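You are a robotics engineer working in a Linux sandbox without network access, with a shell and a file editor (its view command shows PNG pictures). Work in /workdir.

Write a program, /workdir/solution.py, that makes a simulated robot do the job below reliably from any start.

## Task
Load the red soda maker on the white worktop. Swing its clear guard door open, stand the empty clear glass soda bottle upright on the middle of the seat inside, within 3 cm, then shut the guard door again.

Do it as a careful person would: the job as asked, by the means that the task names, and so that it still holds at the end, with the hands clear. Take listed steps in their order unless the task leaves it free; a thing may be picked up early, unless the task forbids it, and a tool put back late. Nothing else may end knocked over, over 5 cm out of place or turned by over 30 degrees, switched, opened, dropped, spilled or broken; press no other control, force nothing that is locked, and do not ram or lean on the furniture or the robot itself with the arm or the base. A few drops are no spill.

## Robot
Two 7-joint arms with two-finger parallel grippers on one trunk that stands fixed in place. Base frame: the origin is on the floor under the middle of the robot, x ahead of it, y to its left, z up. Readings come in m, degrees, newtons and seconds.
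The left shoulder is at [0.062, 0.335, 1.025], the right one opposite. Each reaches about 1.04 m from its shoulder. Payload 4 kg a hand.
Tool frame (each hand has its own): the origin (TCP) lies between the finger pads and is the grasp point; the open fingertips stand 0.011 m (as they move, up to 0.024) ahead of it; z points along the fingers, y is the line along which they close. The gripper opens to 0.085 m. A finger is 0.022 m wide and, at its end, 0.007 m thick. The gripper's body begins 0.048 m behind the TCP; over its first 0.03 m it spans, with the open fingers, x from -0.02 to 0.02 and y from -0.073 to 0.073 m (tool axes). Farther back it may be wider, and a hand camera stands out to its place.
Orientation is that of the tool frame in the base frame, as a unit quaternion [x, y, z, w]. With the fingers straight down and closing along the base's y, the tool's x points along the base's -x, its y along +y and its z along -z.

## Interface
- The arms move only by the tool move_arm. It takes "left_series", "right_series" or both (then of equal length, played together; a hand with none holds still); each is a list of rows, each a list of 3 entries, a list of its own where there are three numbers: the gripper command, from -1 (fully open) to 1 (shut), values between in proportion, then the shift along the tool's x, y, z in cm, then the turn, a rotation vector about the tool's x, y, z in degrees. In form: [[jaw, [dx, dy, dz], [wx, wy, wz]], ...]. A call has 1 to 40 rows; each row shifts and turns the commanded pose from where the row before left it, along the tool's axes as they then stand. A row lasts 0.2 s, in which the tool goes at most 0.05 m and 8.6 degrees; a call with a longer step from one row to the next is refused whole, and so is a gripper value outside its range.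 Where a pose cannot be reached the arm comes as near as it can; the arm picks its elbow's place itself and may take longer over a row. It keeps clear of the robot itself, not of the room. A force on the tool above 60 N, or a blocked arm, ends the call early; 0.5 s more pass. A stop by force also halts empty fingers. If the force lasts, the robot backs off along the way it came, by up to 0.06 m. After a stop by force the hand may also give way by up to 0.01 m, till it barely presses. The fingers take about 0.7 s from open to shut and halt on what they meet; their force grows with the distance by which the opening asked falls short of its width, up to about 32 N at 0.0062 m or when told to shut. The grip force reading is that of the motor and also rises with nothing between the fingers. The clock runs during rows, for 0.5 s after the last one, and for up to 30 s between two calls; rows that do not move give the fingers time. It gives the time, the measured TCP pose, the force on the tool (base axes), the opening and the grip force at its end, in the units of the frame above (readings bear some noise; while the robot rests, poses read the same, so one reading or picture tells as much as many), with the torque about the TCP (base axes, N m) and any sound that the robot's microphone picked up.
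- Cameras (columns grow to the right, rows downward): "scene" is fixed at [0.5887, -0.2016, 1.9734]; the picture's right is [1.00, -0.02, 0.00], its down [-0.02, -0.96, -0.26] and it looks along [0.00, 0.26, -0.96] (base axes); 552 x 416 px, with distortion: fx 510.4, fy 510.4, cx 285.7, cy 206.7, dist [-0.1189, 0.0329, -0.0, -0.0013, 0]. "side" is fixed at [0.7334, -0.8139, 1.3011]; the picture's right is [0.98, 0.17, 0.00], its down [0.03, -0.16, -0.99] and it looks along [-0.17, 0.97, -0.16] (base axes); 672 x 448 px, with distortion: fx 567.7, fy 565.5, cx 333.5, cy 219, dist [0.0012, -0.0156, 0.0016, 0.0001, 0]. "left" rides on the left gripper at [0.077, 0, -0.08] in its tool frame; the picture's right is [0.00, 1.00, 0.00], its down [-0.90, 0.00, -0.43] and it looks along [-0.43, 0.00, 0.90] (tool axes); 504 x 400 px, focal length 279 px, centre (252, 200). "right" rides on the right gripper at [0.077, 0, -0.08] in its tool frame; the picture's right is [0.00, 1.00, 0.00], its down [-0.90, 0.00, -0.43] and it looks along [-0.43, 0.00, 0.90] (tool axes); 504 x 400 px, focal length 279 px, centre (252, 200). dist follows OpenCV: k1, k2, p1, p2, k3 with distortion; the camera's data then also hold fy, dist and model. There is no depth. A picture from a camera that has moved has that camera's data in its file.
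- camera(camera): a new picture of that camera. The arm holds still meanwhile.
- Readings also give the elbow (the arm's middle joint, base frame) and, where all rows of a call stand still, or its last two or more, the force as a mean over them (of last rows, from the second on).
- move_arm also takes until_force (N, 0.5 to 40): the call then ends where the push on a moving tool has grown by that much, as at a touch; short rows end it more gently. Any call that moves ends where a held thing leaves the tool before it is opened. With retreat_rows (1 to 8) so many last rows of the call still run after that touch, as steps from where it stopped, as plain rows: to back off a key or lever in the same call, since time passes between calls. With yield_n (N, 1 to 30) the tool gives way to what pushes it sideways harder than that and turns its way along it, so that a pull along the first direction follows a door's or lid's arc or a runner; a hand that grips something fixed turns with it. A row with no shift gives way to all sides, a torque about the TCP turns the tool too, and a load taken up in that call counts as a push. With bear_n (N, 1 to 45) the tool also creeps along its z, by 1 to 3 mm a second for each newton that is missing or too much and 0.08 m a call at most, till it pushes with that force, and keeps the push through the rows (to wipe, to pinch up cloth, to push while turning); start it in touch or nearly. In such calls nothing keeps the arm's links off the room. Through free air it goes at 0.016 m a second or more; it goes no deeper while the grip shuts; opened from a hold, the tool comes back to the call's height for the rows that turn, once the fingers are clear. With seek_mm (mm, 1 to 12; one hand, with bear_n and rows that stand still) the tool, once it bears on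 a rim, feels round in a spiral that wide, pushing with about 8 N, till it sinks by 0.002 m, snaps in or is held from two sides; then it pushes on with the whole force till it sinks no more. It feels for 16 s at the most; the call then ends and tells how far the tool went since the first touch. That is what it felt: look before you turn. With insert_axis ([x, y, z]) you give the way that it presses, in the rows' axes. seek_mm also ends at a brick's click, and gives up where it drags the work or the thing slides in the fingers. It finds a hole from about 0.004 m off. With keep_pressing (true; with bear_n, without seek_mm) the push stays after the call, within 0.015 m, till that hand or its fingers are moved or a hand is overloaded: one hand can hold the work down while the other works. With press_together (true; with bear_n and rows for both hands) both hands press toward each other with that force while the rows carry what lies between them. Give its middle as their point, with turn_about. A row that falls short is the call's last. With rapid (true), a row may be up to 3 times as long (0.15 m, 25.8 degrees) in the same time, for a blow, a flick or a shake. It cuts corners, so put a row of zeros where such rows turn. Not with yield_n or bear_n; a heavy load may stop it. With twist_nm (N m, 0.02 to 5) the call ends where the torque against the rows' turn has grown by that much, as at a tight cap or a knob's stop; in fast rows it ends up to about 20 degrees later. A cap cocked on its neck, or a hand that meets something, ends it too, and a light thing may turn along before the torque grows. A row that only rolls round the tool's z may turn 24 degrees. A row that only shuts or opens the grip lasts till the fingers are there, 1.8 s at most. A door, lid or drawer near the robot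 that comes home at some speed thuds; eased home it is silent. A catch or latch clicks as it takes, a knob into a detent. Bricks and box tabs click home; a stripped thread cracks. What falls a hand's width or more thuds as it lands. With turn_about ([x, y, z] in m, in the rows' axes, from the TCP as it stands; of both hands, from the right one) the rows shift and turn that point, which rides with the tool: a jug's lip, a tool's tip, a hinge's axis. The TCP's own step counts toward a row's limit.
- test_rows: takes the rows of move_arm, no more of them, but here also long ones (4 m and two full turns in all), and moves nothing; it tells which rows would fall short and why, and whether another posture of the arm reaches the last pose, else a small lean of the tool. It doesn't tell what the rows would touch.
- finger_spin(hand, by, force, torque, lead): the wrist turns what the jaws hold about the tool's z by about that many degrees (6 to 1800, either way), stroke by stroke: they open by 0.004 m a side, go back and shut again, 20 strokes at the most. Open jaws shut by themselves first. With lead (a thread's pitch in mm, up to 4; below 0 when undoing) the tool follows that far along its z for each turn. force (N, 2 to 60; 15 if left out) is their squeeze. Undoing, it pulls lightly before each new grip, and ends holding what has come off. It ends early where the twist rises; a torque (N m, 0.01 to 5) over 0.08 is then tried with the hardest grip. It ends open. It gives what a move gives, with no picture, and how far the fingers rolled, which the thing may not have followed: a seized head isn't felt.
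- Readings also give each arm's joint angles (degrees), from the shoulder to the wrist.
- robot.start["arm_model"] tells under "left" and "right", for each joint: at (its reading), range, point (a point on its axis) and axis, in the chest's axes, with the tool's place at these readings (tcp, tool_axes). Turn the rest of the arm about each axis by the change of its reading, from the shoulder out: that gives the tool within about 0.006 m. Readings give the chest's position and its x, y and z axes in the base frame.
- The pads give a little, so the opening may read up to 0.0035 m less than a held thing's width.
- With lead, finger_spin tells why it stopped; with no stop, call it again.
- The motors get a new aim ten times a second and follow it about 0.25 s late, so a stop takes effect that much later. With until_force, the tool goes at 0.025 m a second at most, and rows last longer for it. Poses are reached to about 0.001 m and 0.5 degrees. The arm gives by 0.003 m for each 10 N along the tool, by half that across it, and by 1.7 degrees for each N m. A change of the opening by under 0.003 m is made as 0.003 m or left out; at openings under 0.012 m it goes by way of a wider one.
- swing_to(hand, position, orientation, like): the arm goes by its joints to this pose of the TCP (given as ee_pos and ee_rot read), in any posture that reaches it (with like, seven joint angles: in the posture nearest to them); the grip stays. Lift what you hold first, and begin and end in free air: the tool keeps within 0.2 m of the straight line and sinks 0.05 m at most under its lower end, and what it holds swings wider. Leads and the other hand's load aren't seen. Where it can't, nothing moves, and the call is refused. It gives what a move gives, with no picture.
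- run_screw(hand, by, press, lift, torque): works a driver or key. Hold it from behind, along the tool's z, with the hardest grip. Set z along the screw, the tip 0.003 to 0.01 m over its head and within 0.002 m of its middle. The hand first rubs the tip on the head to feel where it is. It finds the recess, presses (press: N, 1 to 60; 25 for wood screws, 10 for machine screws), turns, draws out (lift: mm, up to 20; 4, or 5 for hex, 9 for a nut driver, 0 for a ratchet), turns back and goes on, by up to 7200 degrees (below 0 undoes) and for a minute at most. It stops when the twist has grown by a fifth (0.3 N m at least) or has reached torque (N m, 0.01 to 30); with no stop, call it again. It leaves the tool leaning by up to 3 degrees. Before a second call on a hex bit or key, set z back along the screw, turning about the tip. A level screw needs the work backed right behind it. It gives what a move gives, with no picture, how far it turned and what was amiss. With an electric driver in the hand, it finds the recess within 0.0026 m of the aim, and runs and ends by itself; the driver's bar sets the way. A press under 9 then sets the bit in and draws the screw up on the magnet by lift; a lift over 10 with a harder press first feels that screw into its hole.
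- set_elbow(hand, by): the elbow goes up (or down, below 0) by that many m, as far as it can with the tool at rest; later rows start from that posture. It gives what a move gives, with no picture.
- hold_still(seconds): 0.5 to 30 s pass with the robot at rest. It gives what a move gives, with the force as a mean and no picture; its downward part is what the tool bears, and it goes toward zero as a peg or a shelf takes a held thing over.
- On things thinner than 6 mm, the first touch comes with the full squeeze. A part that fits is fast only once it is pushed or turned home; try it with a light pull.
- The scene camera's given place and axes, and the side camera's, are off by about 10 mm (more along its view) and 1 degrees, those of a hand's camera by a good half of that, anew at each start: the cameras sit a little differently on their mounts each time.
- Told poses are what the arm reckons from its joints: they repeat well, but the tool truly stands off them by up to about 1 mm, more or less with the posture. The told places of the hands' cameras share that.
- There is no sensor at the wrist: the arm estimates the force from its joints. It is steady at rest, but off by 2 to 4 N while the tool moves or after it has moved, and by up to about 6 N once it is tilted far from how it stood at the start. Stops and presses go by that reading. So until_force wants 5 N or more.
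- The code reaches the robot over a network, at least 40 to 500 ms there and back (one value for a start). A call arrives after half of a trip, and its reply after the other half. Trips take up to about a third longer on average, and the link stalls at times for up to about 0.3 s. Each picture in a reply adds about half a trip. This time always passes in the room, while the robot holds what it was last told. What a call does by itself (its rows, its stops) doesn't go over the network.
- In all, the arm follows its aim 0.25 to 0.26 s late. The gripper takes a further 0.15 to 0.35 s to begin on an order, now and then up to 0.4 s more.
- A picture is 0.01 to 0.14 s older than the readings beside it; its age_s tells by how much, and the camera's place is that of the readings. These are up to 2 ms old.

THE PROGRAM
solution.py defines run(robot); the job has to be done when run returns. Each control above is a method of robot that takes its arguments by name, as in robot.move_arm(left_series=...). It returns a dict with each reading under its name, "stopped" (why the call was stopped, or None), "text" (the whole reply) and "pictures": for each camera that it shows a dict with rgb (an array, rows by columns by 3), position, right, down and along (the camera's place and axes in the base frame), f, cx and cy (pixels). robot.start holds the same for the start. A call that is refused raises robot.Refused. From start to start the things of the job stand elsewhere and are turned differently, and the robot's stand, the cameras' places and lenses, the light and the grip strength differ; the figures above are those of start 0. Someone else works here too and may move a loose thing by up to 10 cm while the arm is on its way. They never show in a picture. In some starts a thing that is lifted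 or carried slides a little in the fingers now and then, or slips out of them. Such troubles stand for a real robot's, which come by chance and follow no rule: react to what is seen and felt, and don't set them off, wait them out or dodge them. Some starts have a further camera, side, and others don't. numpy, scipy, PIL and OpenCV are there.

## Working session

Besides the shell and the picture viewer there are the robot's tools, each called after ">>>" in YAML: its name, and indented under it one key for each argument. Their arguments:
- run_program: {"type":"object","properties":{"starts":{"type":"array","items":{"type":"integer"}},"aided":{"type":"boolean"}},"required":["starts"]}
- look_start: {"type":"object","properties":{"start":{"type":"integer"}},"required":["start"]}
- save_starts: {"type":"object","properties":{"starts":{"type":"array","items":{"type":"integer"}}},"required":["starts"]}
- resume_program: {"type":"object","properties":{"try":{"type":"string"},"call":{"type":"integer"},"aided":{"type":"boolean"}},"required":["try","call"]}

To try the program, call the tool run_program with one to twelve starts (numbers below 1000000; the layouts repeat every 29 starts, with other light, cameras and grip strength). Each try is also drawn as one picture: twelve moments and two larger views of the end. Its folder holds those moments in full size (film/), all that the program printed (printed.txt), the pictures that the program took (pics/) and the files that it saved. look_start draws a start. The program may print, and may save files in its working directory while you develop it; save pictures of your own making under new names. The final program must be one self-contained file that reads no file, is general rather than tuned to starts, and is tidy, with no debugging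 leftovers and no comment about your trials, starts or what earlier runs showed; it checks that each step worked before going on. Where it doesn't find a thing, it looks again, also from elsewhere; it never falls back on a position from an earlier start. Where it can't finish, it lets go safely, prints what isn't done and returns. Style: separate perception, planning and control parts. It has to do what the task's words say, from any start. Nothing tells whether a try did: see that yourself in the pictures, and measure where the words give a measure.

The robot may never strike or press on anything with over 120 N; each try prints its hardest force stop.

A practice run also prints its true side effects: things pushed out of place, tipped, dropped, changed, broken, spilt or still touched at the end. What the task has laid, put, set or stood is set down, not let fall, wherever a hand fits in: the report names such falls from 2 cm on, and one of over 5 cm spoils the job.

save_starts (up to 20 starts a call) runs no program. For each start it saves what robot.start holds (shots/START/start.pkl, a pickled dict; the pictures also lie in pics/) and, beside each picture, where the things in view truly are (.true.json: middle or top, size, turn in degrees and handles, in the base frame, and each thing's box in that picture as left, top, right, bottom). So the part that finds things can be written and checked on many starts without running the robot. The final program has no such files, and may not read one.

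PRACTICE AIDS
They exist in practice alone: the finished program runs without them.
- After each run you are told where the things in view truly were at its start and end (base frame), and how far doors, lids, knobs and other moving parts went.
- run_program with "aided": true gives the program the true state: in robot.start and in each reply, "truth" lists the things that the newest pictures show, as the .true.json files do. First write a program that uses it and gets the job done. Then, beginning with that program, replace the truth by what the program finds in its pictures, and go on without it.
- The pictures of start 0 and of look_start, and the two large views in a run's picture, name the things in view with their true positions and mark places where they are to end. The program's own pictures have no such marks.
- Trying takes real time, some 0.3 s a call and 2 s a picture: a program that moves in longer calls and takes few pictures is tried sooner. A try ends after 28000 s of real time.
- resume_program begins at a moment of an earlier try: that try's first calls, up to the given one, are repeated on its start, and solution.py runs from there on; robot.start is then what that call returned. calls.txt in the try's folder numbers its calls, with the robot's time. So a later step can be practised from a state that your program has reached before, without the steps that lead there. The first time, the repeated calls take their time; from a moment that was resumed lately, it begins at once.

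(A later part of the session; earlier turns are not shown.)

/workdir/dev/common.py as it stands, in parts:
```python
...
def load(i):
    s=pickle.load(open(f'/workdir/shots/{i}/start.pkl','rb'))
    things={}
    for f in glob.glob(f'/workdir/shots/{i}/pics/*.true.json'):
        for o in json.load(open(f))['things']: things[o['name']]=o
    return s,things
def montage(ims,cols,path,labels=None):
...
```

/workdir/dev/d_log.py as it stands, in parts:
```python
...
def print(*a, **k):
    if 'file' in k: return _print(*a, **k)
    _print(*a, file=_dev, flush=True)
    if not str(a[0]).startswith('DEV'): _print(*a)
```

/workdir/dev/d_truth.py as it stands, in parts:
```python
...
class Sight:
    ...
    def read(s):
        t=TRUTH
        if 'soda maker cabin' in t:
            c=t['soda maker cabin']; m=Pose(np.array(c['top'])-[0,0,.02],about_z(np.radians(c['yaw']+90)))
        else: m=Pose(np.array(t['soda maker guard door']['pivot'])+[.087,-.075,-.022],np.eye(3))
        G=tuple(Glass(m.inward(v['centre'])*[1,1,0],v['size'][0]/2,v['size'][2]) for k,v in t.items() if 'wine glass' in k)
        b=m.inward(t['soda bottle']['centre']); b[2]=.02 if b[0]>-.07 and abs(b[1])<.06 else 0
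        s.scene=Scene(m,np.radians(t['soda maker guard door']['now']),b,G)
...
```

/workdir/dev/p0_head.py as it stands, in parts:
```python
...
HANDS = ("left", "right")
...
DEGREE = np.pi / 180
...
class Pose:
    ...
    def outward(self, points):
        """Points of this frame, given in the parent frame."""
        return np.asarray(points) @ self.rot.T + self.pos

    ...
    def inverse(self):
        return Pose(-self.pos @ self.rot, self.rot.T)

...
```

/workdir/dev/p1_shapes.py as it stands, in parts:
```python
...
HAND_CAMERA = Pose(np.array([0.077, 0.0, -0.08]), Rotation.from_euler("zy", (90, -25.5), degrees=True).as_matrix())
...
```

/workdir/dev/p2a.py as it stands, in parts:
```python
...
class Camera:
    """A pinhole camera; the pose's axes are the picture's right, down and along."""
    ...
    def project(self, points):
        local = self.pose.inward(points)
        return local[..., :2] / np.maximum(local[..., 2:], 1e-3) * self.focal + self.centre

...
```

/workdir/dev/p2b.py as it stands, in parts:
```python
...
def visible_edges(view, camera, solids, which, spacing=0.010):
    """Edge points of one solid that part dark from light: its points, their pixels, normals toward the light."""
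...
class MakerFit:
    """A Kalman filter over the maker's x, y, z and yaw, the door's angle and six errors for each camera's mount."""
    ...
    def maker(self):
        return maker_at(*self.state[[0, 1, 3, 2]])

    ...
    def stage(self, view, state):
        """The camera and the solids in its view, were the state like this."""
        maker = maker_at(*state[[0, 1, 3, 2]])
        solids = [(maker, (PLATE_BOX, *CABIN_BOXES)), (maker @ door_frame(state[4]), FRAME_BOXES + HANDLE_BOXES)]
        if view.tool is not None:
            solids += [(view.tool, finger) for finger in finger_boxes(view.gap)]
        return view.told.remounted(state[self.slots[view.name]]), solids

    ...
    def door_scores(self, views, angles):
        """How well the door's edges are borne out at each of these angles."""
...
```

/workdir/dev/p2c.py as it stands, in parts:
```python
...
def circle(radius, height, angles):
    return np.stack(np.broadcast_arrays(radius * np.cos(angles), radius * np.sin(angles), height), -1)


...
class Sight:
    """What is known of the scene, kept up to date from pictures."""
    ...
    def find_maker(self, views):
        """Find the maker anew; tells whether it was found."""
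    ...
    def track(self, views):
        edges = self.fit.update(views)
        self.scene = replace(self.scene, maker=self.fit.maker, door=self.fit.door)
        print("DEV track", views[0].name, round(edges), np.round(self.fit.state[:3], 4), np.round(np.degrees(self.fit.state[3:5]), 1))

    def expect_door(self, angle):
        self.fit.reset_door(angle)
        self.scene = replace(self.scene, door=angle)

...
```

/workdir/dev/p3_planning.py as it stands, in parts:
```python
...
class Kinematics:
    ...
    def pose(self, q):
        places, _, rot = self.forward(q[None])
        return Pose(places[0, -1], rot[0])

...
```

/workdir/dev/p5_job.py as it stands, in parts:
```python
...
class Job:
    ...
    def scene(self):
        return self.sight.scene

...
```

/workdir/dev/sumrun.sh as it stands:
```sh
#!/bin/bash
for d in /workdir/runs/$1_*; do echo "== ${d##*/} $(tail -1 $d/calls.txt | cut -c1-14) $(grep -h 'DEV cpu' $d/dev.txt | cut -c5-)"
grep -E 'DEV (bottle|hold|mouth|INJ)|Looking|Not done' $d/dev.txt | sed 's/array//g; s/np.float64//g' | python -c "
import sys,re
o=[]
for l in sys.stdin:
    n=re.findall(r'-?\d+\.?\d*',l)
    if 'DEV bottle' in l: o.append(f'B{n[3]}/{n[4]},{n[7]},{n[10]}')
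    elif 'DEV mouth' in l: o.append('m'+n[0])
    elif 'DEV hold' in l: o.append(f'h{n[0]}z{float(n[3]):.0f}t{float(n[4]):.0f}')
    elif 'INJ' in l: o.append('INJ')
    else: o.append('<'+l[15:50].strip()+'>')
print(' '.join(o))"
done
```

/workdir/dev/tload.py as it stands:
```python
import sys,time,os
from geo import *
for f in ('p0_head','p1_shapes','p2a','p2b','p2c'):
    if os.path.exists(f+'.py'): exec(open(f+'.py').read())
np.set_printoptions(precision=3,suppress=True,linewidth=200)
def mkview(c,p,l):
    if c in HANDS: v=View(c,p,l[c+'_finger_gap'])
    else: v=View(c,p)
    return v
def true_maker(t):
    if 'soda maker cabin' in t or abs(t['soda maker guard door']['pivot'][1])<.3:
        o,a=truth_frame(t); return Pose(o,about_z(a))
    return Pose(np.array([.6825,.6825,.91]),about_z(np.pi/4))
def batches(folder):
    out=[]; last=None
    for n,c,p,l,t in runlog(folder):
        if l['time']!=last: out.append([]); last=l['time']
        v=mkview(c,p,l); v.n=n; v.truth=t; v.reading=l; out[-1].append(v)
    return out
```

>>> run_program:
  starts: [125,126,127,129,130,134,136,139,140,142,143,153]

```text
start 125: the program ran to its end; ended at 243 s after 125 calls; force stops 0; side effects: none; picture: runs/020_start125/film.png
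truly, at the start (base frame, m): soda maker guard door middle [0.883, -0.007, 1.16], turned to 0.0 degrees (shut 0.0, open 110.0); soda bottle middle [0.566, 0.05, 1.035], turned -166.0 degrees; soda maker cabin top [0.965, 0.0, 0.93], turned -90.0 degrees; spotted white wine glass middle [0.675, 0.178, 1.007], turned 143.0 degrees; spotted red wine glass middle [0.675, 0.308, 1.017], turned 15.0 degrees
truly, at the end (base frame, m): soda maker guard door middle [0.883, -0.007, 1.16], turned to 0.0 degrees (shut 0.0, open 110.0); soda bottle middle [0.953, -0.003, 1.055], turned 180.0 degrees
truly, parts that move: soda maker guard door turns from 0 (shut) to 110 (open) degrees: 0 at the start, 0 to 104.9 on the way, 0 at the end; soda maker gas key slides from 0 (shut) to 3 (open) mm: -0 at the start, -0 to -0 on the way, -0 at the end; soda maker clamp lever turns from 0 (shut) to 85 (open) degrees: 0 at the start, 0 to 0 on the way, 0 at the end; polishing mop turns from 0 (shut) to 360 (open) degrees: 0 at the start, 0 to 0 on the way, 0 at the end; gas cylinder valve turns from 0 (shut) to 90 (open) degrees: 0 at the start, 0 to 0 on the way, 0 at the end; glass polisher power switch turns from 0 (shut) to 70 (open) degrees: 0 at the start, 0 to 0 on the way, 0 at the end; soda maker head slides from 0 (shut) to 179 (open) mm: 0 at the start, 0 to 0 on the way, 0 at the end; left bar cupboard door turns from 0 (shut) to 108 (open) degrees: 0 at the start, 0 to 0 on the way, 0 at the end

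start 126: the program ran to its end; ended at 315 s after 153 calls; force stops 0; side effects: none; picture: runs/020_start126/film.png
truly, at the start (base frame, m): soda maker guard door middle [0.883, 0.043, 1.16], turned to 0.0 degrees (shut 0.0, open 110.0); soda bottle middle [0.728, -0.193, 1.035], turned -5.0 degrees; soda maker cabin top [0.965, 0.05, 0.93], turned -90.0 degrees; spotted white wine glass middle [0.675, 0.212, 1.007], turned 143.0 degrees; spotted red wine glass middle [0.675, 0.342, 1.017], turned 15.0 degrees
truly, at the end (base frame, m): soda maker guard door middle [0.883, 0.043, 1.16], turned to 0.0 degrees (shut 0.0, open 110.0); soda bottle middle [0.955, 0.046, 1.055], turned 26.0 degrees
truly, parts that move: soda maker guard door turns from 0 (shut) to 110 (open) degrees: 0 at the start, 0 to 106.5 on the way, 0 at the end; soda maker gas key slides from 0 (shut) to 3 (open) mm: -0 at the start, -0 to -0 on the way, -0 at the end; soda maker clamp lever turns from 0 (shut) to 85 (open) degrees: 0 at the start, 0 to 0 on the way, 0 at the end; polishing mop turns from 0 (shut) to 360 (open) degrees: 0 at the start, 0 to 0 on the way, 0 at the end; soda maker head slides from 0 (shut) to 179 (open) mm: 0 at the start, 0 to 0 on the way, 0 at the end; gas cylinder valve turns from 0 (shut) to 90 (open) degrees: 0 at the start, 0 to 0 on the way, 0 at the end; glass polisher power switch turns from 0 (shut) to 70 (open) degrees: 0 at the start, 0 to 0 on the way, 0 at the end; tap spout turns from 0 (shut) to 60 (open) degrees: 0 at the start, 0 to 0 on the way, 0 at the end
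Looking again: the fingers missed the handle.

start 127: the program ran to its end; ended at 238 s after 129 calls; force stops 0; side effects: none; picture: runs/020_start127/film.png
truly, at the start (base frame, m): soda maker guard door middle [0.883, 0.043, 1.16], turned to 0.0 degrees (shut 0.0, open 110.0); soda bottle middle [0.675, -0.045, 1.035], turned -169.0 degrees; spotted red wine glass middle [0.675, 0.24, 1.017], turned 15.0 degrees; spotted white wine glass middle [0.675, 0.11, 1.007], turned 143.0 degrees
truly, at the end (base frame, m): soda maker guard door middle [0.883, 0.043, 1.16], turned to 0.1 degrees (shut 0.0, open 110.0); soda bottle middle [0.952, 0.045, 1.055], turned -154.0 degrees
truly, parts that move: soda maker guard door turns from 0 (shut) to 110 (open) degrees: 0 at the start, 0 to 105.8 on the way, 0.1 at the end; soda maker gas key slides from 0 (shut) to 3 (open) mm: -0 at the start, -0 to -0 on the way, -0 at the end; soda maker clamp lever turns from 0 (shut) to 85 (open) degrees: 0 at the start, 0 to 0 on the way, 0 at the end; polishing mop turns from 0 (shut) to 360 (open) degrees: 0 at the start, 0 to 0 on the way, 0 at the end; soda maker head slides from 0 (shut) to 179 (open) mm: 0 at the start, 0 to 0 on the way, 0 at the end; glass polisher power switch turns from 0 (shut) to 70 (open) degrees: 0 at the start, 0 to 0 on the way, 0 at the end; gas cylinder valve turns from 0 (shut) to 90 (open) degrees: 0 at the start, 0 to 0 on the way, 0 at the end

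start 129: the program ran to its end; ended at 356 s after 203 calls; force stops 0; side effects: none; picture: runs/020_start129/film.png
truly, at the start (base frame, m): soda maker guard door middle [0.833, -0.007, 1.16], turned to 0.0 degrees (shut 0.0, open 110.0); soda bottle middle [0.711, -0.269, 1.035], turned -102.0 degrees; soda maker cabin top [0.915, 0.0, 0.93], turned -90.0 degrees; spotted red wine glass middle [0.625, 0.162, 1.017], turned 15.0 degrees; spotted white wine glass middle [0.625, 0.032, 1.007], turned 143.0 degrees
truly, at the end (base frame, m): soda maker guard door middle [0.833, -0.007, 1.16], turned to 0.0 degrees (shut 0.0, open 110.0); soda bottle middle [0.899, -0.002, 1.055], turned -83.0 degrees
truly, parts that move: soda maker guard door turns from 0 (shut) to 110 (open) degrees: 0 at the start, 0 to 106.5 on the way, 0 at the end; soda maker gas key slides from 0 (shut) to 3 (open) mm: -0 at the start, -0 to -0 on the way, -0 at the end; soda maker clamp lever turns from 0 (shut) to 85 (open) degrees: 0 at the start, 0 to 0 on the way, 0 at the end; polishing mop turns from 0 (shut) to 360 (open) degrees: 0 at the start, 0 to 0 on the way, 0 at the end; glass polisher power switch turns from 0 (shut) to 70 (open) degrees: 0 at the start, 0 to 0 on the way, 0 at the end; soda maker head slides from 0 (shut) to 179 (open) mm: 0 at the start, 0 to 0 on the way, 0 at the end; gas cylinder valve turns from 0 (shut) to 90 (open) degrees: 0 at the start, 0 to 0 on the way, 0 at the end; tap spout turns from 0 (shut) to 60 (open) degrees: 0 at the start, 0 to 0 on the way, 0 at the end
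Looking again: the left arm was stopped (stopped in row 6 (left hand): the force on the tool changed by as much as was asked; the commanded pose now lies on the row's line, as far along as the tool got).

start 130: the program ran to its end; ended at 269 s after 133 calls; force stops 0; side effects: none; picture: runs/020_start130/film.png
truly, at the start (base frame, m): soda maker guard door middle [0.833, -0.007, 1.16], turned to 0.0 degrees (shut 0.0, open 110.0); soda bottle middle [0.661, -0.172, 1.035], turned 79.0 degrees; soda maker cabin top [0.915, 0.0, 0.93], turned -90.0 degrees; spotted white wine glass middle [0.625, 0.141, 1.007], turned 143.0 degrees; spotted red wine glass middle [0.625, 0.271, 1.017], turned 15.0 degrees
truly, at the end (base frame, m): soda maker guard door middle [0.833, -0.007, 1.16], turned to 0.0 degrees (shut 0.0, open 110.0); soda bottle middle [0.903, -0.003, 1.055], turned 79.0 degrees
truly, parts that move: soda maker guard door turns from 0 (shut) to 110 (open) degrees: 0 at the start, 0 to 105.2 on the way, 0 at the end; soda maker gas key slides from 0 (shut) to 3 (open) mm: -0 at the start, -0 to -0 on the way, -0 at the end; soda maker clamp lever turns from 0 (shut) to 85 (open) degrees: 0 at the start, 0 to 0 on the way, 0 at the end; polishing mop turns from 0 (shut) to 360 (open) degrees: 0 at the start, 0 to 0 on the way, 0 at the end; glass polisher power switch turns from 0 (shut) to 70 (open) degrees: 0 at the start, 0 to 0 on the way, 0 at the end; soda maker head slides from 0 (shut) to 179 (open) mm: 0 at the start, 0 to 0 on the way, 0 at the end; gas cylinder valve turns from 0 (shut) to 90 (open) degrees: 0 at the start, 0 to 0 on the way, 0 at the end; left bar cupboard door turns from 0 (shut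) to 108 (open) degrees: 0 at the start, 0 to 0 on the way, 0 at the end

start 134: the program ran to its end; ended at 357 s after 177 calls; force stops 0; side effects: none; picture: runs/020_start134/film.png
truly, at the start (base frame, m): soda maker guard door middle [0.883, -0.057, 1.16], turned to 0.0 degrees (shut 0.0, open 110.0); soda bottle middle [0.659, -0.221, 1.035], turned -102.0 degrees; soda maker cabin top [0.965, -0.05, 0.93], turned -90.0 degrees; spotted white wine glass middle [0.675, 0.082, 1.007], turned 143.0 degrees; spotted red wine glass middle [0.675, 0.212, 1.017], turned 15.0 degrees
truly, at the end (base frame, m): soda maker guard door middle [0.883, -0.057, 1.16], turned to 0.0 degrees (shut 0.0, open 110.0); soda bottle middle [0.956, -0.053, 1.055], turned -87.0 degrees
truly, parts that move: soda maker guard door turns from 0 (shut) to 110 (open) degrees: 0 at the start, 0 to 108.8 on the way, 0 at the end; soda maker gas key slides from 0 (shut) to 3 (open) mm: -0 at the start, -0 to -0 on the way, -0 at the end; soda maker clamp lever turns from 0 (shut) to 85 (open) degrees: 0 at the start, 0 to 0 on the way, 0 at the end; soda maker head slides from 0 (shut) to 179 (open) mm: 0 at the start, 0 to 0 on the way, 0 at the end; polishing mop turns from 0 (shut) to 360 (open) degrees: 0 at the start, 0 to 0 on the way, 0 at the end; glass polisher power switch turns from 0 (shut) to 70 (open) degrees: 0 at the start, 0 to 0 on the way, 0 at the end; gas cylinder valve turns from 0 (shut) to 90 (open) degrees: 0 at the start, 0 to 0 on the way, 0 at the end
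Looking again: the bottle has slid in the fingers.

start 136: the program ran to its end; ended at 243 s after 136 calls; force stops 0; side effects: none; picture: runs/020_start136/film.png
truly, at the start (base frame, m): soda maker guard door middle [0.833, -0.007, 1.16], turned to 0.0 degrees (shut 0.0, open 110.0); soda bottle middle [0.605, 0.037, 1.035], turned 170.0 degrees; soda maker cabin top [0.915, 0.0, 0.93], turned -90.0 degrees; spotted white wine glass middle [0.574, 0.22, 1.007], turned 143.0 degrees; spotted red wine glass middle [0.574, 0.35, 1.017], turned 15.0 degrees
truly, at the end (base frame, m): soda maker guard door middle [0.833, -0.007, 1.16], turned to 0.0 degrees (shut 0.0, open 110.0); soda bottle middle [0.903, -0.006, 1.055], turned -175.0 degrees; spotted red wine glass middle [0.574, 0.35, 1.017], turned 15.0 degrees
truly, parts that move: soda maker guard door turns from 0 (shut) to 110 (open) degrees: 0 at the start, 0 to 107.5 on the way, 0 at the end; soda maker gas key slides from 0 (shut) to 3 (open) mm: -0 at the start, -0 to -0 on the way, -0 at the end; soda maker clamp lever turns from 0 (shut) to 85 (open) degrees: 0 at the start, 0 to 0 on the way, 0 at the end; polishing mop turns from 0 (shut) to 360 (open) degrees: 0 at the start, 0 to 0 on the way, 0 at the end; glass polisher power switch turns from 0 (shut) to 70 (open) degrees: 0 at the start, 0 to 0 on the way, 0 at the end; soda maker head slides from 0 (shut) to 179 (open) mm: 0 at the start, 0 to 0 on the way, 0 at the end; gas cylinder valve turns from 0 (shut) to 90 (open) degrees: 0 at the start, 0 to 0 on the way, 0 at the end

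start 139: the program ran to its end; ended at 244 s after 138 calls; force stops 0; side effects: none; picture: runs/020_start139/film.png
truly, at the start (base frame, m): soda maker guard door middle [0.833, -0.057, 1.16], turned to 0.0 degrees (shut 0.0, open 110.0); soda bottle middle [0.563, -0.103, 1.035], turned 169.0 degrees; soda maker cabin top [0.915, -0.05, 0.93], turned -90.0 degrees; spotted white wine glass middle [0.625, 0.115, 1.007], turned 143.0 degrees; spotted red wine glass middle [0.625, 0.245, 1.017], turned 15.0 degrees
truly, at the end (base frame, m): soda maker guard door middle [0.833, -0.057, 1.16], turned to 0.0 degrees (shut 0.0, open 110.0); soda bottle middle [0.902, -0.053, 1.055], turned -161.0 degrees
truly, parts that move: soda maker guard door turns from 0 (shut) to 110 (open) degrees: 0 at the start, 0 to 105.2 on the way, 0 at the end; soda maker gas key slides from 0 (shut) to 3 (open) mm: -0 at the start, -0 to -0 on the way, -0 at the end; soda maker clamp lever turns from 0 (shut) to 85 (open) degrees: 0 at the start, 0 to 0 on the way, 0 at the end; polishing mop turns from 0 (shut) to 360 (open) degrees: 0 at the start, 0 to 0 on the way, 0 at the end; soda maker head slides from 0 (shut) to 179 (open) mm: 0 at the start, 0 to 0 on the way, 0 at the end; glass polisher power switch turns from 0 (shut) to 70 (open) degrees: 0 at the start, 0 to 0 on the way, 0 at the end; gas cylinder valve turns from 0 (shut) to 90 (open) degrees: 0 at the start, 0 to 0 on the way, 0 at the end

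start 140: the program ran to its end; ended at 294 s after 138 calls; force stops 0; side effects: none; picture: runs/020_start140/film.png
truly, at the start (base frame, m): soda maker guard door middle [0.833, -0.057, 1.16], turned to 0.0 degrees (shut 0.0, open 110.0); soda bottle middle [0.618, -0.247, 1.035], turned 95.0 degrees; soda maker cabin top [0.915, -0.05, 0.93], turned -90.0 degrees; spotted white wine glass middle [0.625, 0.13, 1.007], turned 143.0 degrees; spotted red wine glass middle [0.625, 0.26, 1.017], turned 15.0 degrees
truly, at the end (base frame, m): soda maker guard door middle [0.833, -0.057, 1.16], turned to 0.0 degrees (shut 0.0, open 110.0); soda bottle middle [0.902, -0.052, 1.055], turned 110.0 degrees
truly, parts that move: soda maker guard door turns from 0 (shut) to 110 (open) degrees: 0 at the start, 0 to 105.1 on the way, 0 at the end; soda maker gas key slides from 0 (shut) to 3 (open) mm: -0 at the start, -0 to -0 on the way, -0 at the end; soda maker clamp lever turns from 0 (shut) to 85 (open) degrees: 0 at the start, 0 to 0 on the way, 0 at the end; polishing mop turns from 0 (shut) to 360 (open) degrees: 0 at the start, 0 to 0 on the way, 0 at the end; soda maker head slides from 0 (shut) to 179 (open) mm: 0 at the start, 0 to 0 on the way, 0 at the end; glass polisher power switch turns from 0 (shut) to 70 (open) degrees: 0 at the start, 0 to 0 on the way, 0 at the end; gas cylinder valve turns from 0 (shut) to 90 (open) degrees: 0 at the start, 0 to 0 on the way, 0 at the end

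start 142: the program ran to its end; ended at 224 s after 132 calls; force stops 0; side effects: none; picture: runs/020_start142/film.png
truly, at the start (base frame, m): soda maker guard door middle [0.833, -0.007, 1.16], turned to 0.0 degrees (shut 0.0, open 110.0); soda bottle middle [0.621, -0.049, 1.035], turned 172.0 degrees; soda maker cabin top [0.915, 0.0, 0.93], turned -90.0 degrees; spotted white wine glass middle [0.625, 0.276, 1.007], turned 143.0 degrees; spotted red wine glass middle [0.625, 0.406, 1.017], turned 15.0 degrees
truly, at the end (base frame, m): soda maker guard door middle [0.833, -0.007, 1.16], turned to 0.0 degrees (shut 0.0, open 110.0); soda bottle middle [0.903, -0.004, 1.055], turned 157.0 degrees
truly, parts that move: soda maker guard door turns from 0 (shut) to 110 (open) degrees: 0 at the start, 0 to 106.5 on the way, 0 at the end; soda maker gas key slides from 0 (shut) to 3 (open) mm: -0 at the start, -0 to -0 on the way, -0 at the end; soda maker clamp lever turns from 0 (shut) to 85 (open) degrees: 0 at the start, 0 to 0 on the way, 0 at the end; polishing mop turns from 0 (shut) to 360 (open) degrees: 0 at the start, 0 to 0 on the way, 0 at the end; glass polisher power switch turns from 0 (shut) to 70 (open) degrees: 0 at the start, 0 to 0 on the way, 0 at the end; soda maker head slides from 0 (shut) to 179 (open) mm: 0 at the start, 0 to 0 on the way, 0 at the end; gas cylinder valve turns from 0 (shut) to 90 (open) degrees: 0 at the start, 0 to 0 on the way, 0 at the end; left bar cupboard door turns from 0 (shut) to 108 (open) degrees: 0 at the start, 0 to 0 on the way, 0 at the end

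start 143: the program ran to its end; ended at 224 s after 124 calls; force stops 0; side effects: none; picture: runs/020_start143/film.png
truly, at the start (base frame, m): soda maker guard door middle [0.883, 0.043, 1.16], turned to 0.0 degrees (shut 0.0, open 110.0); soda bottle middle [0.648, -0.18, 1.035], turned -163.0 degrees; soda maker cabin top [0.965, 0.05, 0.93], turned -90.0 degrees; spotted white wine glass middle [0.675, 0.191, 1.007], turned 143.0 degrees; spotted red wine glass middle [0.675, 0.321, 1.017], turned 15.0 degrees
truly, at the end (base frame, m): soda maker guard door middle [0.883, 0.043, 1.16], turned to 0.0 degrees (shut 0.0, open 110.0); soda bottle middle [0.956, 0.045, 1.055], turned -139.0 degrees
truly, parts that move: soda maker guard door turns from 0 (shut) to 110 (open) degrees: 0 at the start, 0 to 105.8 on the way, 0 at the end; soda maker gas key slides from 0 (shut) to 3 (open) mm: -0 at the start, -0 to -0 on the way, -0 at the end; soda maker clamp lever turns from 0 (shut) to 85 (open) degrees: 0 at the start, 0 to 0 on the way, 0 at the end; polishing mop turns from 0 (shut) to 360 (open) degrees: 0 at the start, 0 to 0 on the way, 0 at the end; soda maker head slides from 0 (shut) to 179 (open) mm: 0 at the start, 0 to 0 on the way, 0 at the end; gas cylinder valve turns from 0 (shut) to 90 (open) degrees: 0 at the start, 0 to 0 on the way, 0 at the end; glass polisher power switch turns from 0 (shut) to 70 (open) degrees: 0 at the start, 0 to 0 on the way, 0 at the end

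start 153: the program ran to its end; ended at 317 s after 177 calls; force stops 0; side effects: none; picture: runs/020_start153/film.png
truly, at the start (base frame, m): soda maker guard door middle [0.833, -0.007, 1.16], turned to 0.0 degrees (shut 0.0, open 110.0); soda bottle middle [0.685, -0.067, 1.035], turned -165.0 degrees; soda maker cabin top [0.915, 0.0, 0.93], turned -90.0 degrees; spotted white wine glass middle [0.69, 0.22, 1.007], turned 143.0 degrees
truly, at the end (base frame, m): soda maker guard door middle [0.833, -0.007, 1.16], turned to 0.0 degrees (shut 0.0, open 110.0); soda bottle middle [0.904, -0.004, 1.055], turned -180.0 degrees
truly, parts that move: soda maker guard door turns from 0 (shut) to 110 (open) degrees: 0 at the start, 0 to 105.3 on the way, 0 at the end; soda maker gas key slides from 0 (shut) to 3 (open) mm: -0 at the start, -0 to -0 on the way, -0 at the end; soda maker clamp lever turns from 0 (shut) to 85 (open) degrees: 0 at the start, 0 to 0 on the way, 0 at the end; soda maker head slides from 0 (shut) to 179 (open) mm: 0 at the start, 0 to 0 on the way, 0 at the end; gas cylinder valve turns from 0 (shut) to 90 (open) degrees: 0 at the start, 0 to 0 on the way, 0 at the end; polishing mop turns from 0 (shut) to 360 (open) degrees: 0 at the start, 0 to 0 on the way, 0 at the end; glass polisher power switch turns from 0 (shut) to 70 (open) degrees: 0 at the start, 0 to 0 on the way, 0 at the end; tap spout turns from 0 (shut) to 60 (open) degrees: 0 at the start, 0 to 0 on the way, 0 at the end
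```

```bash
cd /workdir/dev; ./sumrun.sh 020; strip(){ sed 's/\[[-0-9]*, [-0-9]*, [-0-9]*, [-0-9]*, [-0-9]*, [-0-9]*, [-0-9]*\]//' | cut -c1-170; }; echo; grep -n -B8 -A3 'missed' ../runs/020_start126/dev.txt | sed 's/array//g; s/np.float64//g' | cut -c1-140; grep -E 'gap 0.0[0-3]' ../runs/020_start126/moves.txt | strip
```

```text
== 020_start125 125 242.6 s ca cpu 29
B5.5/1.9,6.4,5.7 m0.25 m0.25 m0.25 B4.1/2.1,7.5,4.2 m1.21 m1.25 m0.92 h0.56z8t0 h0.72z8t1 h0.72z8t1 h0.7z8t2 h0.76z8t2 h0.56z5t1 h0.57z5t1 h0.61z5t1 h0.59z5t1 h0.6z5t1 m1.04
== 020_start126 153 314.3 s ca cpu 38
B4.1/2.0,8.2,5.1 m0.31 m0.25 m0.25 B3.8/2.2,7.8,4.8 m1.19 m1.18 m1.25 h0.98z10t0 h0.98z10t2 h0.93z10t2 h0.65z10t2 h0.68z10t3 h0.71z10t3 h0.68z10t2 h0.63z10t2 h0.65z10t2 h0.66z10t2 m0.92 <the fingers missed the handle.>
== 020_start127 129 237.7 s ca cpu 29
B6.2/1.9,7.8,7.8 m0.44 m0.25 m0.25 B6.0/1.9,8.8,5.8 m1.24 m1.17 m1.02 h0.77z10t0 h0.81z10t2 h0.66z11t4 h0.69z10t3 h0.74z10t3 h0.74z10t2 h0.73z10t3 h0.69z10t3 h0.7z10t3 h0.68z10t2 m0.96
== 020_start129 203 356.4 s ca cpu 44
B5.4/2.0,8.3,5.8 m0.25 m0.25 m0.25 B4.9/1.9,8.1,5.7 m0.25 m0.25 <the left arm was stopped (stopped i> B4.5/2.1,7.5,5.3 m0.25 m0.28 m0.25 B5.1/2.1,8.0,6.1 m1.22 m1.25 m1.25 h0.92z8t0 h0.93z8t0 h0.87z4t-1 h0.75z4t0 h0.75z4t-3 h0.68z4t-3 h0.64z4t-2 h0.61z4t-3 h0.61z4t-3 h0.61z4t-1 m1.05
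== 020_start130 133 269.1 s ca cpu 29
B6.4/1.9,7.0,5.0 m1.09 m0.25 m0.25 B6.3/1.9,7.3,4.6 m1.24 m1.25 m1.15 h0.75z8t-0 h0.86z8t-0 h0.92z8t0 h0.81z8t0 h0.75z8t-1 h0.73z8t1 h0.69z8t-0 h0.7z7t-1 h0.72z8t0 h0.7z7t-1 m0.97
== 020_start134 177 356.8 s ca cpu 39
B4.9/2.1,5.5,5.1 m0.25 m0.25 m0.25 B4.3/2.1,4.9,4.0 m0.93 m1.09 m1.09 h0.69z8t-0 h0.92z9t6 m0.79 <the bottle has slid in the fingers.> B5.1/2.0,4.7,4.2 m0.94 m1.2 m1.12 h0.92z9t0 h0.94z8t4 h0.82z8t4 h0.75z8t4 h0.65z8t4 h0.71z8t4 h0.7z8t4 h0.7z8t5 h0.7z8t4 h0.71z8t4 m0.54
== 020_start136 136 243.3 s ca cpu 29
B7.3/1.8,8.2,4.0 m0.26 m0.25 m0.25 B6.3/1.8,6.1,3.6 m0.77 m0.82 m1.1 h0.71z10t0 h0.8z9t2 h0.67z9t2 h0.74z9t1 h0.8z9t2 h0.82z9t1 h0.8z9t1 h0.79z9t2 h0.79z9t2 h0.77z9t1 m0.9
== 020_start139 138 244.2 s ca cpu 32
B7.1/2.0,7.9,5.0 m0.25 m0.25 m0.25 B7.2/1.9,6.0,5.0 m1.23 m1.25 m1.23 h0.98z10t0 h0.97z10t2 h0.88z10t2 h0.64z10t2 h0.65z10t2 h0.64z10t1 h0.63z10t2 h0.63z10t2 h0.63z10t2 h0.64z10t2 m0.92
== 020_start140 138 293.7 s ca cpu 32
B5.1/2.0,8.0,5.5 m0.54 m0.25 m0.25 B4.6/1.9,8.6,6.5 m1.25 m1.25 m1.25 h0.83z9t0 h0.87z9t3 h0.8z9t3 h0.77z9t4 h0.72z8t1 h0.73z9t4 h0.78z9t4 h0.79z9t4 h0.81z9t4 h0.78z8t1 m1.09
== 020_start142 132 223.5 s ca cpu 29
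B7.9/2.1,6.6,3.4 m0.33 m0.25 m0.25 B7.5/1.9,5.1,3.5 m1.02 m0.98 m1.1 h0.86z9t0 h0.9z9t1 h0.83z9t2 h0.74z9t1 h0.66z9t2 h0.67z9t1 h0.7z9t2 h0.68z9t1 h0.67z9t1 h0.66z9t1 m1.03
== 020_start143 124 224.2 s ca cpu 29
B5.0/2.2,7.1,5.1 m0.25 m0.25 m0.25 B4.2/2.0,8.1,5.8 m1.17 m1.25 m1.22 h0.87z10t0 h0.92z9t2 h0.87z10t3 h0.64z10t4 h0.71z10t4 h0.72z10t4 h0.72z10t3 h0.72z10t4 h0.73z10t4 h0.72z10t4 m0.7
== 020_start153 177 317.2 s ca cpu 38
B4.8/1.9,3.7,4.0 m1.05 m1.21 m0.75 h0.63z10t0 h0.79z10t2 h0.77z10t3 h0.67z10t3 m0.74 B4.3/2.1,5.2,4.4 m1.2 m1.04 m0.25 B4.3/2.1,4.5,4.7 m1.09 m1.06 m0.89 h0.66z9t0 h0.67z9t1 h0.82z9t2 h0.74z9t2 h0.71z8t0 h0.73z8t1 h0.71z9t2 h0.73z9t2 h0.73z9t1 h0.72z8t0 m0.96

49-DEV hold 0.66 [13.2 -0.4  9.6] 1.9
50-DEV track left 9 [0.9659 0.0506 0.9098] [  0.1 105.6]
51-DEV mouth 0.92 [-0.0123 -0.0039  0.27  ]
52-DEV track scene 385 [0.9659 0.0509 0.9106] [ 0.3 -0.1]
53-DEV plan right DoorMove [  27.   27.  -21.   70. -109.  -49.  105.] 1.81 [0, 0, 25]
54-DEV track right 70 [0.9653 0.0517 0.9105] [ 0.2 -0.1]
55-DEV track right 53 [0.9647 0.0515 0.9104] [ 0.1 -0.2]
56-DEV track right 18 [0.9645 0.0513 0.9105] [ 0.1 -0.3]
57:Looking again: the fingers missed the handle.
58-DEV track scene 438 [0.9652 0.0517 0.9106] [ -0.  105.6]
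59-DEV plan left DoorMove [  6.  13.  24.  77. -53.  61.  65.] 3.97 [-36, 0, 35]
60-DEV track left 117 [0.9655 0.0516 0.9108] [ -0.  105.7]
# 32 move_ l t70 [0.7434, 0.0475, 1.2622]   F [-0.5, 0.4, -0.1] gap 0.0317  
# 34 move_ l t72 [0.7979, 0.0169, 1.2077]   F [1.2, 0.7, -1.0] gap 0.0317  
# 36 move_ l t76 [0.8362, -0.0049, 1.1771]   F [-1.3, 1.0, -1.2] gap 0.0317  
# 38 move_ l t80 [0.8355, -0.0054, 1.1773]   F [-1.4, 0.1, -1.7] gap 0.0101  
# 39 move_ l t82 [0.8133, 0.0025, 1.1772]   F [-0.5, -3.2, -3.6] gap 0.0101  
# 40 move_ l t90 [0.7395, 0.1781, 1.1774]   F [0.8, -2.4, -1.6] gap 0.0101  
# 41 move_ l t92 [0.7504, 0.2004, 1.1772]   F [-2.1, -0.2, -1.5] gap 0.0101  
# 42 move_ l t94 [0.751, 0.1995, 1.1771]   F [1.7, 0.6, -0.5] gap 0.0324  
# 43 move_ l t97 [0.6769, 0.2512, 1.2561]   F [0.3, -1.8, -0.5] gap 0.0324  
# 75 move_ l t166 [0.7148, -0.1837, 1.151]   F [-0.5, -3.6, -1.8] gap 0.0353  
# 77 move_ l t168 [0.7146, -0.1841, 1.1862]   F [1.4, -1.2, -8.3] gap 0.0353  
# 79 move_ l t172 [0.7435, -0.0668, 1.1873]   F [0.0, -0.6, -7.4] gap 0.0353  
# 81 move_ l t176 [0.776, 0.0478, 1.1871]   F [1.2, -3.8, -10.8] gap 0.0353  
# 83 move_ l t180 [0.8284, 0.0485, 1.1875]   F [0.5, -0.9, -9.9] gap 0.0353  
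# 85 move_ l t184 [0.8588, 0.0478, 1.1861]   F [1.1, -0.8, -8.9] gap 0.0353  
# 87 move_ l t187 [0.8917, 0.0491, 1.1866]   F [-0.8, 0.0, -9.2] gap 0.0353  
# 89 move_ l t190 [0.9236, 0.0481, 1.1868]   F [1.1, -2.0, -8.7] gap 0.0353  
# 91 move_ l t192 [0.9241, 0.0479, 1.1762]   F [1.7, -2.0, -7.7] gap 0.0353  
# 93 move_ l t194 [0.9366, 0.0486, 1.1754]   F [1.6, -0.5, -8.9] gap 0.0353  
# 95 move_ l t197 [0.9373, 0.0491, 1.1713]   F [3.1, -1.2, -0.8] gap 0.0353  
# 114 move_ r t241 [0.7185, -0.0103, 1.2411]   F [-1.6, -0.1, 1.4] gap 0.0317  
# 116 move_ r t244 [0.7861, -0.0085, 1.1991]   F [-1.2, 0.2, 1.6] gap 0.0317  
# 118 move_ r t247 [0.8365, -0.0091, 1.1747]   F [-0.3, 0.4, 1.8] gap 0.0317  
# 121 move_ r t252 [0.8362, -0.0091, 1.1749]   F [-0.3, 0.2, 1.7] gap 0.032  
# 122 move_ r t255 [0.7365, -0.0101, 1.2369]   F [-1.4, 0.0, 1.4] gap 0.032  
# 135 move_ l t281 [0.6658, 0.2633, 1.2621]   F [0.6, -0.4, -1.2] gap 0.032  
# 137 move_ l t284 [0.716, 0.2275, 1.2087]   F [2.1, -0.5, -2.3] gap 0.032  
# 139 move_ l t288 [0.7527, 0.2008, 1.177]   F [0.7, -0.5, -1.9] gap 0.032  
# 141 move_ l t290 [0.7525, 0.2013, 1.1773]   F [0.8, -0.8, -2.0] gap 0.0101  
# 142 move_ l t292 [0.7427, 0.1808, 1.1773]   F [0.9, 2.9, -3.0] gap 0.0101  
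# 143 move_ l t297 [0.815, -0.0013, 1.1778]   F [-0.5, 1.3, -3.7] gap 0.0097  
# 144 move_ l t299 [0.8379, -0.0098, 1.1777]   F [4.3, -1.1, -5.3] gap 0.0097  [('heard', 'click')]
# 145 move_ l t301 [0.8378, -0.0098, 1.1777]   F [1.2, -0.6, -2.5] gap 0.0324  
# 146 move_ l t304 [0.746, -0.008, 1.2573]   F [1.7, -1.2, -2.4] gap 0.0324  
```

```bash
cd /workdir/dev; strip(){ sed 's/\[[-0-9]*, [-0-9]*, [-0-9]*, [-0-9]*, [-0-9]*, [-0-9]*, [-0-9]*\]//' | cut -c1-190; }; grep -n -B22 -A3 'Looking' ../runs/020_start129/dev.txt | sed 's/array//g; s/np.float64//g' | cut -c1-140; grep -B8 -A6 'stopped in' ../runs/020_start129/moves.txt | strip
```

```text
7-DEV track left 98 [ 0.9155 -0.001   0.9099] [0.  0.2]
8-DEV plan right Stay [ 24.   5. -31.  56.  37.  90. -44.] 1.12 []
9-DEV track right 110 [ 0.9144 -0.0022  0.9096] [-0.   0.2]
10-DEV bottle [-0.205 -0.27   0.   ] 5.4 2.0 [(([-0.289,  0.033]), (8.3)), (([-0.289,  0.165]), (5.8))]
11-DEV plan left DoorMove [22. 21. -8. 65.  1. 39.  2.] 3.91 [-30, -35, 35]
12-DEV track left 57 [ 0.9158 -0.0001  0.9092] [0.1 0.2]
13-DEV mouth 0.25 [-0.205 -0.27   0.25 ]
14-DEV track left 68 [0.9158 0.0003 0.9092] [0.  0.2]
15-DEV mouth 0.25 [-0.205 -0.27   0.25 ]
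16-DEV track left 27 [0.9157 0.0008 0.9093] [0.  0.3]
17-DEV mouth 0.25 [-0.205 -0.27   0.25 ]
18-DEV track scene 418 [0.9149 0.001  0.9094] [ 0.2 -0.7]
19-DEV plan left Stay [  7.  -7. -17.  66.  16.  80. -22.] 0.68 []
20-DEV track left 69 [0.915  0.001  0.9094] [ 0.2 -0.7]
21-DEV plan right Stay [ 21.   5. -34.  56.  37.  90. -44.] 1.12 []
22-DEV track right 46 [ 0.9147 -0.0002  0.9092] [ 0.2 -0.8]
23-DEV bottle [-0.205 -0.27   0.   ] 4.9 1.9 [(([-0.289,  0.033]), (8.1)), (([-0.289,  0.165]), (5.7))]
24-DEV plan left DoorMove [25. 21. -3. 65. -0. 39.  2.] 3.93 [-29, -35, 35]
25-DEV track left 7 [0.9151 0.0006 0.909 ] [ 0.2 -0.7]
26-DEV mouth 0.25 [-0.205 -0.27   0.25 ]
27-DEV track left 3 [0.9157 0.0007 0.909 ] [ 0.2 -0.7]
28-DEV mouth 0.25 [-0.205 -0.27   0.25 ]
29:Looking again: the left arm was stopped (stopped in row 6 (left hand): the force on the tool changed by as much as was asked; the command
30-DEV track scene 481 [0.9154 0.0012 0.9088] [ 0.1 34.2]
31-DEV plan left Stay [ 12.  -7. -14.  67.  16.  80. -23.] 0.67 []
32-DEV track left 115 [0.9155 0.0008 0.9089] [ 0.1 34.2]
# 63 swing r t120 [0.466, -0.1001, 1.3787]  2.2 F [-1.8, -0.2, 0.0] gap 0.0851  
# 66 swing r t129 [0.4269, -0.2116, 1.3249]  2.1 F [-1.2, 0.0, 0.0] gap 0.0851  
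# 67 swing r t132 [0.3777, -0.2808, 1.3239]  0.9 F [0.4, -0.8, 0.5] gap 0.0851  
# 68 swing r t134 [0.33, -0.3598, 1.4002]  1.7 F [-1.1, -0.4, 1.6] gap 0.0851  
# 69 swing l t138 [0.5778, 0.1382, 1.3266]  3.0 F [-2.1, 0.3, -0.8] gap 0.0851  
# 70 swing l t140 [0.6853, -0.0169, 1.2712]  1.8 F [-14.1, -5.1, 8.6] gap 0.0808  
# 72 move_ l t142 [0.6935, -0.0086, 1.2616]   F [-6.0, -0.2, 0.4] gap 0.0347  
# 74 move_ l t144 [0.7478, -0.038, 1.2182]   F [-6.0, -3.3, 8.6] gap 0.0347  
# 76 move_ l t146 [0.7579, -0.0457, 1.2197]   F [-3.3, -2.3, 2.4] gap 0.0325 stopped in row 6 (left hand): the force on the tool changed by as much as was asked; the commanded pose now lies 
# 77 move_ l t149 [0.6953, -0.0069, 1.2593]   F [-0.6, -0.2, -0.2] gap 0.0318  
# 78 move_ l t151 [0.6953, -0.0068, 1.2591]   F [-0.7, -0.3, -0.2] gap 0.0851  
# 79 swing l t154 [0.4717, 0.2788, 1.283]  0.7 F [-0.8, -0.2, -0.5] gap 0.0851  
# 80 swing l t156 [0.3301, 0.3602, 1.4001]  1.4 F [-2.9, -0.2, -0.6] gap 0.0847  
# 85 swing l t160 [0.3738, 0.3139, 1.3466]  0.1 F [-1.6, 2.3, -0.5] gap 0.0847  
# 86 swing l t162 [0.4183, 0.278, 1.3404]  1.1 F [-2.3, 2.0, 0.8] gap 0.0847  
```

```bash
cd /workdir/dev; cat > mkdoor.py <<'EOF'
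exec(open('tload.py').read())
import io,contextlib,copy,re
out=[]
for f in [g for g in sorted(glob.glob('/workdir/runs/01[679]_*')+glob.glob('/workdir/runs/020_*'))][int(sys.argv[1])::2]:
    B=batches(f); S=Sight(); aided=bool(B[0][0].truth); mv=open(f+'/moves.txt').read().split('\n')
    grips=[int(l.split()[1]) for l in mv if re.search(r'gap 0\.(009|010)',l)]
    with contextlib.redirect_stdout(io.StringIO()):
        S.find_maker(B[0]); first=True
        for b in B[1:]:
            v=b[-1]
            if aided: d=v.truth['soda maker guard door']['now']
            else:
                past=[n for n in grips if n<v.n]; k=len([1 for a,c in zip([-9]+past,past) if c-a>2])
                d=105.*(k%2)
                if '129' in f: d=0. if v.n<38 else 105. if v.n<70 else 34. if k==1 else 105. if k==2 else 0.
            if len(b)>2 and all(v.tool is None or v.tool.pos[2]>1.38 for v in b):
                if first: S.find_maker(b); first=False
                S.expect_door(np.radians(d))
                out.append(dict(run=f[14:],n=v.n,door=d,state=S.fit.state.copy(),cov=S.fit.covariance.copy(),slots=S.fit.slots,views=[(v.name,v.gap,v.rgb.astype(np.uint8),(v.told.pose.pos,v.told.pose.rot,v.told.focal,v.told.centre)) for v in b]))
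                S.track(b)
            elif not first and len(b)==1:
                if abs(np.degrees(S.scene.door)-d)>20: S.expect_door(np.radians(d))
                S.track(b)
pickle.dump(out,open(f'door{sys.argv[1]}.pkl','wb')); print(len(out))
EOF
(python mkdoor.py 0 & python mkdoor.py 1; wait)
cat > dload.py <<'EOF'
exec(open('tload.py').read())
class V(View):
    def __init__(s,name,gap,rgb,c):
        s.name,s.gap=name,gap; s.told=Camera(Pose(*c[:2]),*c[2:]); s.tool=s.told.pose@HAND_CAMERA.inverse() if name in HANDS else None
        s.rgb=rgb.astype(np.float32); s.size=np.array(rgb.shape[1::-1]); s.red,s.green=(cv2.GaussianBlur(s.rgb[...,i],(0,0),.7) for i in (0,1))
def cases(k):
    for d in pickle.load(open(f'door{k}.pkl','rb')):
        F=MakerFit({n:np.zeros(3) for n in d['slots']},0,0,0); F.state,F.covariance,F.slots=d['state'],d['cov'],d['slots']; F.aligned=set(d['slots'])
        yield d,F,[V(*v) for v in d['views']]
EOF
cat > t29.py <<'EOF'
exec(open('dload.py').read())
A=np.arange(0,111,2)
for d,F,vs in cases(sys.argv[1]):
    S=np.array([F.door_scores([v],A*DEGREE) for v in vs]); s=S.sum(0); near=np.abs(A-d['door'])<5; far=np.abs(A-d['door'])>12
    i=np.argmax(s-1e3*~near); j=np.argmax(s-1e3*~far)
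    print(f"{d['run']:13s}{d['n']:4d} d{d['door']:4.0f} true {s[i]:5.1f} rival {s[j]:5.1f}@{A[j]:3d} margin {s[i]-s[j]:5.1f}",' '.join(f'{v.name[:2]}{a[i]:.1f}/{a[j]:.1f}' for v,a in zip(vs,S)),flush=True)
EOF
(python t29.py 0 > /tmp/a.txt 2>&1 & python t29.py 1 > /tmp/b.txt 2>&1; wait); cat /tmp/a.txt /tmp/b.txt | sed 's/margin/M/' | awk -F'M' '{split($2,a," "); print a[1], $0}' | sort -n | cut -d' ' -f2- > /tmp/c.txt; wc -l /tmp/c.txt; head -25 /tmp/c.txt; grep 'd   0' /tmp/c.txt | head -5
```

```text
60
75
135 /tmp/c.txt
020_start129   52 d 105 true  18.3 rival  20.0@  0 M  -1.8 sc0.6/5.6 ri2.5/9.7 le15.1/2.4 si0.0/2.4
020_start126  108 d 105 true  24.4 rival  26.1@  0 M  -1.7 sc0.8/6.9 ri3.1/10.6 le18.9/6.3 si1.6/2.3
019_start124  332 d 105 true  16.9 rival  16.2@  0 M   0.7 sc1.2/1.3 ri3.5/9.6 le12.2/-0.8 si0.0/6.1
016_start3    159 d 106 true  20.2 rival  19.4@  0 M   0.8 sc3.1/2.6 ri2.0/9.5 le15.0/3.2 si0.0/4.0
019_start124  453 d 105 true  17.3 rival  15.4@  0 M   1.8 sc1.2/1.2 ri2.3/9.0 le13.7/-0.2 si0.0/5.4
019_start124  301 d 105 true  16.7 rival  14.4@  0 M   2.3 sc1.1/0.7 ri2.5/7.9 le13.1/-0.5 si0.0/6.3
019_start124  384 d 105 true  17.1 rival  14.4@  0 M   2.6 sc1.2/0.5 ri2.2/8.4 le13.7/0.8 si0.0/4.7
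019_start121   87 d 106 true  18.8 rival  14.7@ 78 M   4.2 sc1.3/-0.7 ri2.1/3.9 le15.4/11.6 si0.0/-0.1
019_start121  275 d 106 true  18.2 rival  13.9@ 78 M   4.3 sc1.3/-0.7 ri2.4/4.0 le14.5/10.5 si0.0/0.1
019_start121  192 d 106 true  17.2 rival  12.6@ 78 M   4.6 sc1.1/-1.8 ri3.0/3.7 le13.1/10.6 si0.0/0.1
020_start127  108 d 105 true  22.3 rival  17.7@  0 M   4.6 sc0.9/-1.1 ri3.2/10.0 le18.1/5.3 si0.0/3.4
017_start108   95 d 105 true  16.9 rival  12.2@  8 M   4.7 sc0.0/0.1 ri3.2/2.9 le13.7/9.2
016_start0    104 d 106 true  21.1 rival  16.2@ 80 M   4.9 sc1.0/1.6 ri2.3/3.0 le16.1/11.6 si1.6/0.0
019_start121  223 d 106 true  18.9 rival  13.8@ 78 M   5.0 sc1.2/-1.0 ri2.7/3.5 le14.9/11.2 si0.0/0.1
019_start121  344 d 106 true  18.9 rival  13.9@ 78 M   5.0 sc1.2/-1.2 ri2.7/3.6 le14.9/11.4 si0.0/0.1
019_start124  171 d 105 true  18.1 rival  13.1@ 80 M   5.0 sc1.2/0.6 ri2.3/3.1 le14.5/10.4 si0.0/-1.1
020_start130  109 d 105 true  18.5 rival  13.3@  0 M   5.1 sc0.9/-1.1 ri2.7/9.4 le14.8/-1.4 si0.0/6.5
020_start129  122 d 105 true  19.4 rival  14.3@ 78 M   5.2 sc0.6/-0.6 ri3.0/3.8 le15.8/11.1 si0.0/0.0
020_start129  180 d 105 true  18.6 rival  13.4@ 78 M   5.2 sc0.7/-0.5 ri2.8/3.4 le15.1/10.5 si0.0/0.0
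016_start0     52 d 106 true  22.4 rival  17.0@ 80 M   5.4 sc0.8/1.4 ri2.7/3.2 le17.3/12.4 si1.5/0.0
020_start126  131 d 105 true  24.1 rival  18.8@  0 M   5.4 sc0.9/6.5 ri2.7/10.0 le18.9/5.7 si1.6/-3.5
019_start124  223 d 105 true  17.8 rival  12.3@ 78 M   5.5 sc1.0/0.8 ri2.1/3.2 le14.7/9.7 si0.0/-1.4
020_start134   54 d 105 true  18.9 rival  13.3@ 80 M   5.6 sc1.1/-1.1 ri1.5/1.7 le16.2/12.6 si0.0/0.1
020_start127   50 d 105 true  22.2 rival  16.4@  0 M   5.7 sc1.1/-1.7 ri2.8/9.2 le18.2/4.8 si0.0/4.2
019_start123  407 d 106 true  21.7 rival  15.7@ 80 M   6.0 sc1.8/2.0 ri3.9/2.4 le15.9/11.2 si0.0/0.1
017_start108  116 d   0 true  40.6 rival   9.9@ 74 M  30.7 sc-2.1/-0.5 ri18.6/3.7 le24.0/6.8
017_start108   12 d   0 true  39.1 rival   8.2@ 74 M  30.8 sc-3.7/-0.4 ri18.7/2.5 le24.1/6.1
016_start6     18 d   0 true  58.7 rival  18.7@ 14 M  40.0 sc18.6/6.6 ri15.3/3.4 le23.1/7.4 si1.8/1.3
016_start6    115 d   0 true  55.1 rival  14.2@ 14 M  40.9 sc15.4/4.3 ri15.7/1.4 le22.3/7.0 si1.8/1.5
020_start143  124 d   0 true  65.0 rival  21.0@ 18 M  44.0 sc22.8/13.4 ri17.9/3.0 le24.3/4.7
```

```bash
cd /workdir/dev; cat > t30.py <<'EOF'
exec(open('dload.py').read())
ims=[]
for k in (0,1):
  for d,F,vs in cases(k):
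    if (d['run'],d['n']) not in (('020_start129',52),('019_start121',87)): continue
    for v in vs:
        im=(255*(v.rgb/255)**.7).astype(np.uint8); cam,_=F.stage(v,F.state); c=cam.project(F.maker.outward((-.12,.05,.25))); x,y=np.clip(c.round().astype(int)-(110,150),0,v.size-(220,300))
        im=cv2.resize(im[y:y+300,x:x+220],None,fx=2,fy=2,interpolation=cv2.INTER_CUBIC)
        for a,col in ((0,(0,255,0)),(78,(0,0,255))):
            cam,so=F.stage(v,np.r_[F.state[:4],a*DEGREE,F.state[5:]])
            for p in visible_edges(v,cam,so,DOOR)[1]: cv2.circle(im,tuple(((p-(x,y))*2+.5).round().astype(int).tolist()),0,col,-1)
        ims.append(im)
montage(ims,4,'../view/a.png',['']*len(ims))
EOF
python t30.py
```

```text
(no output)
```

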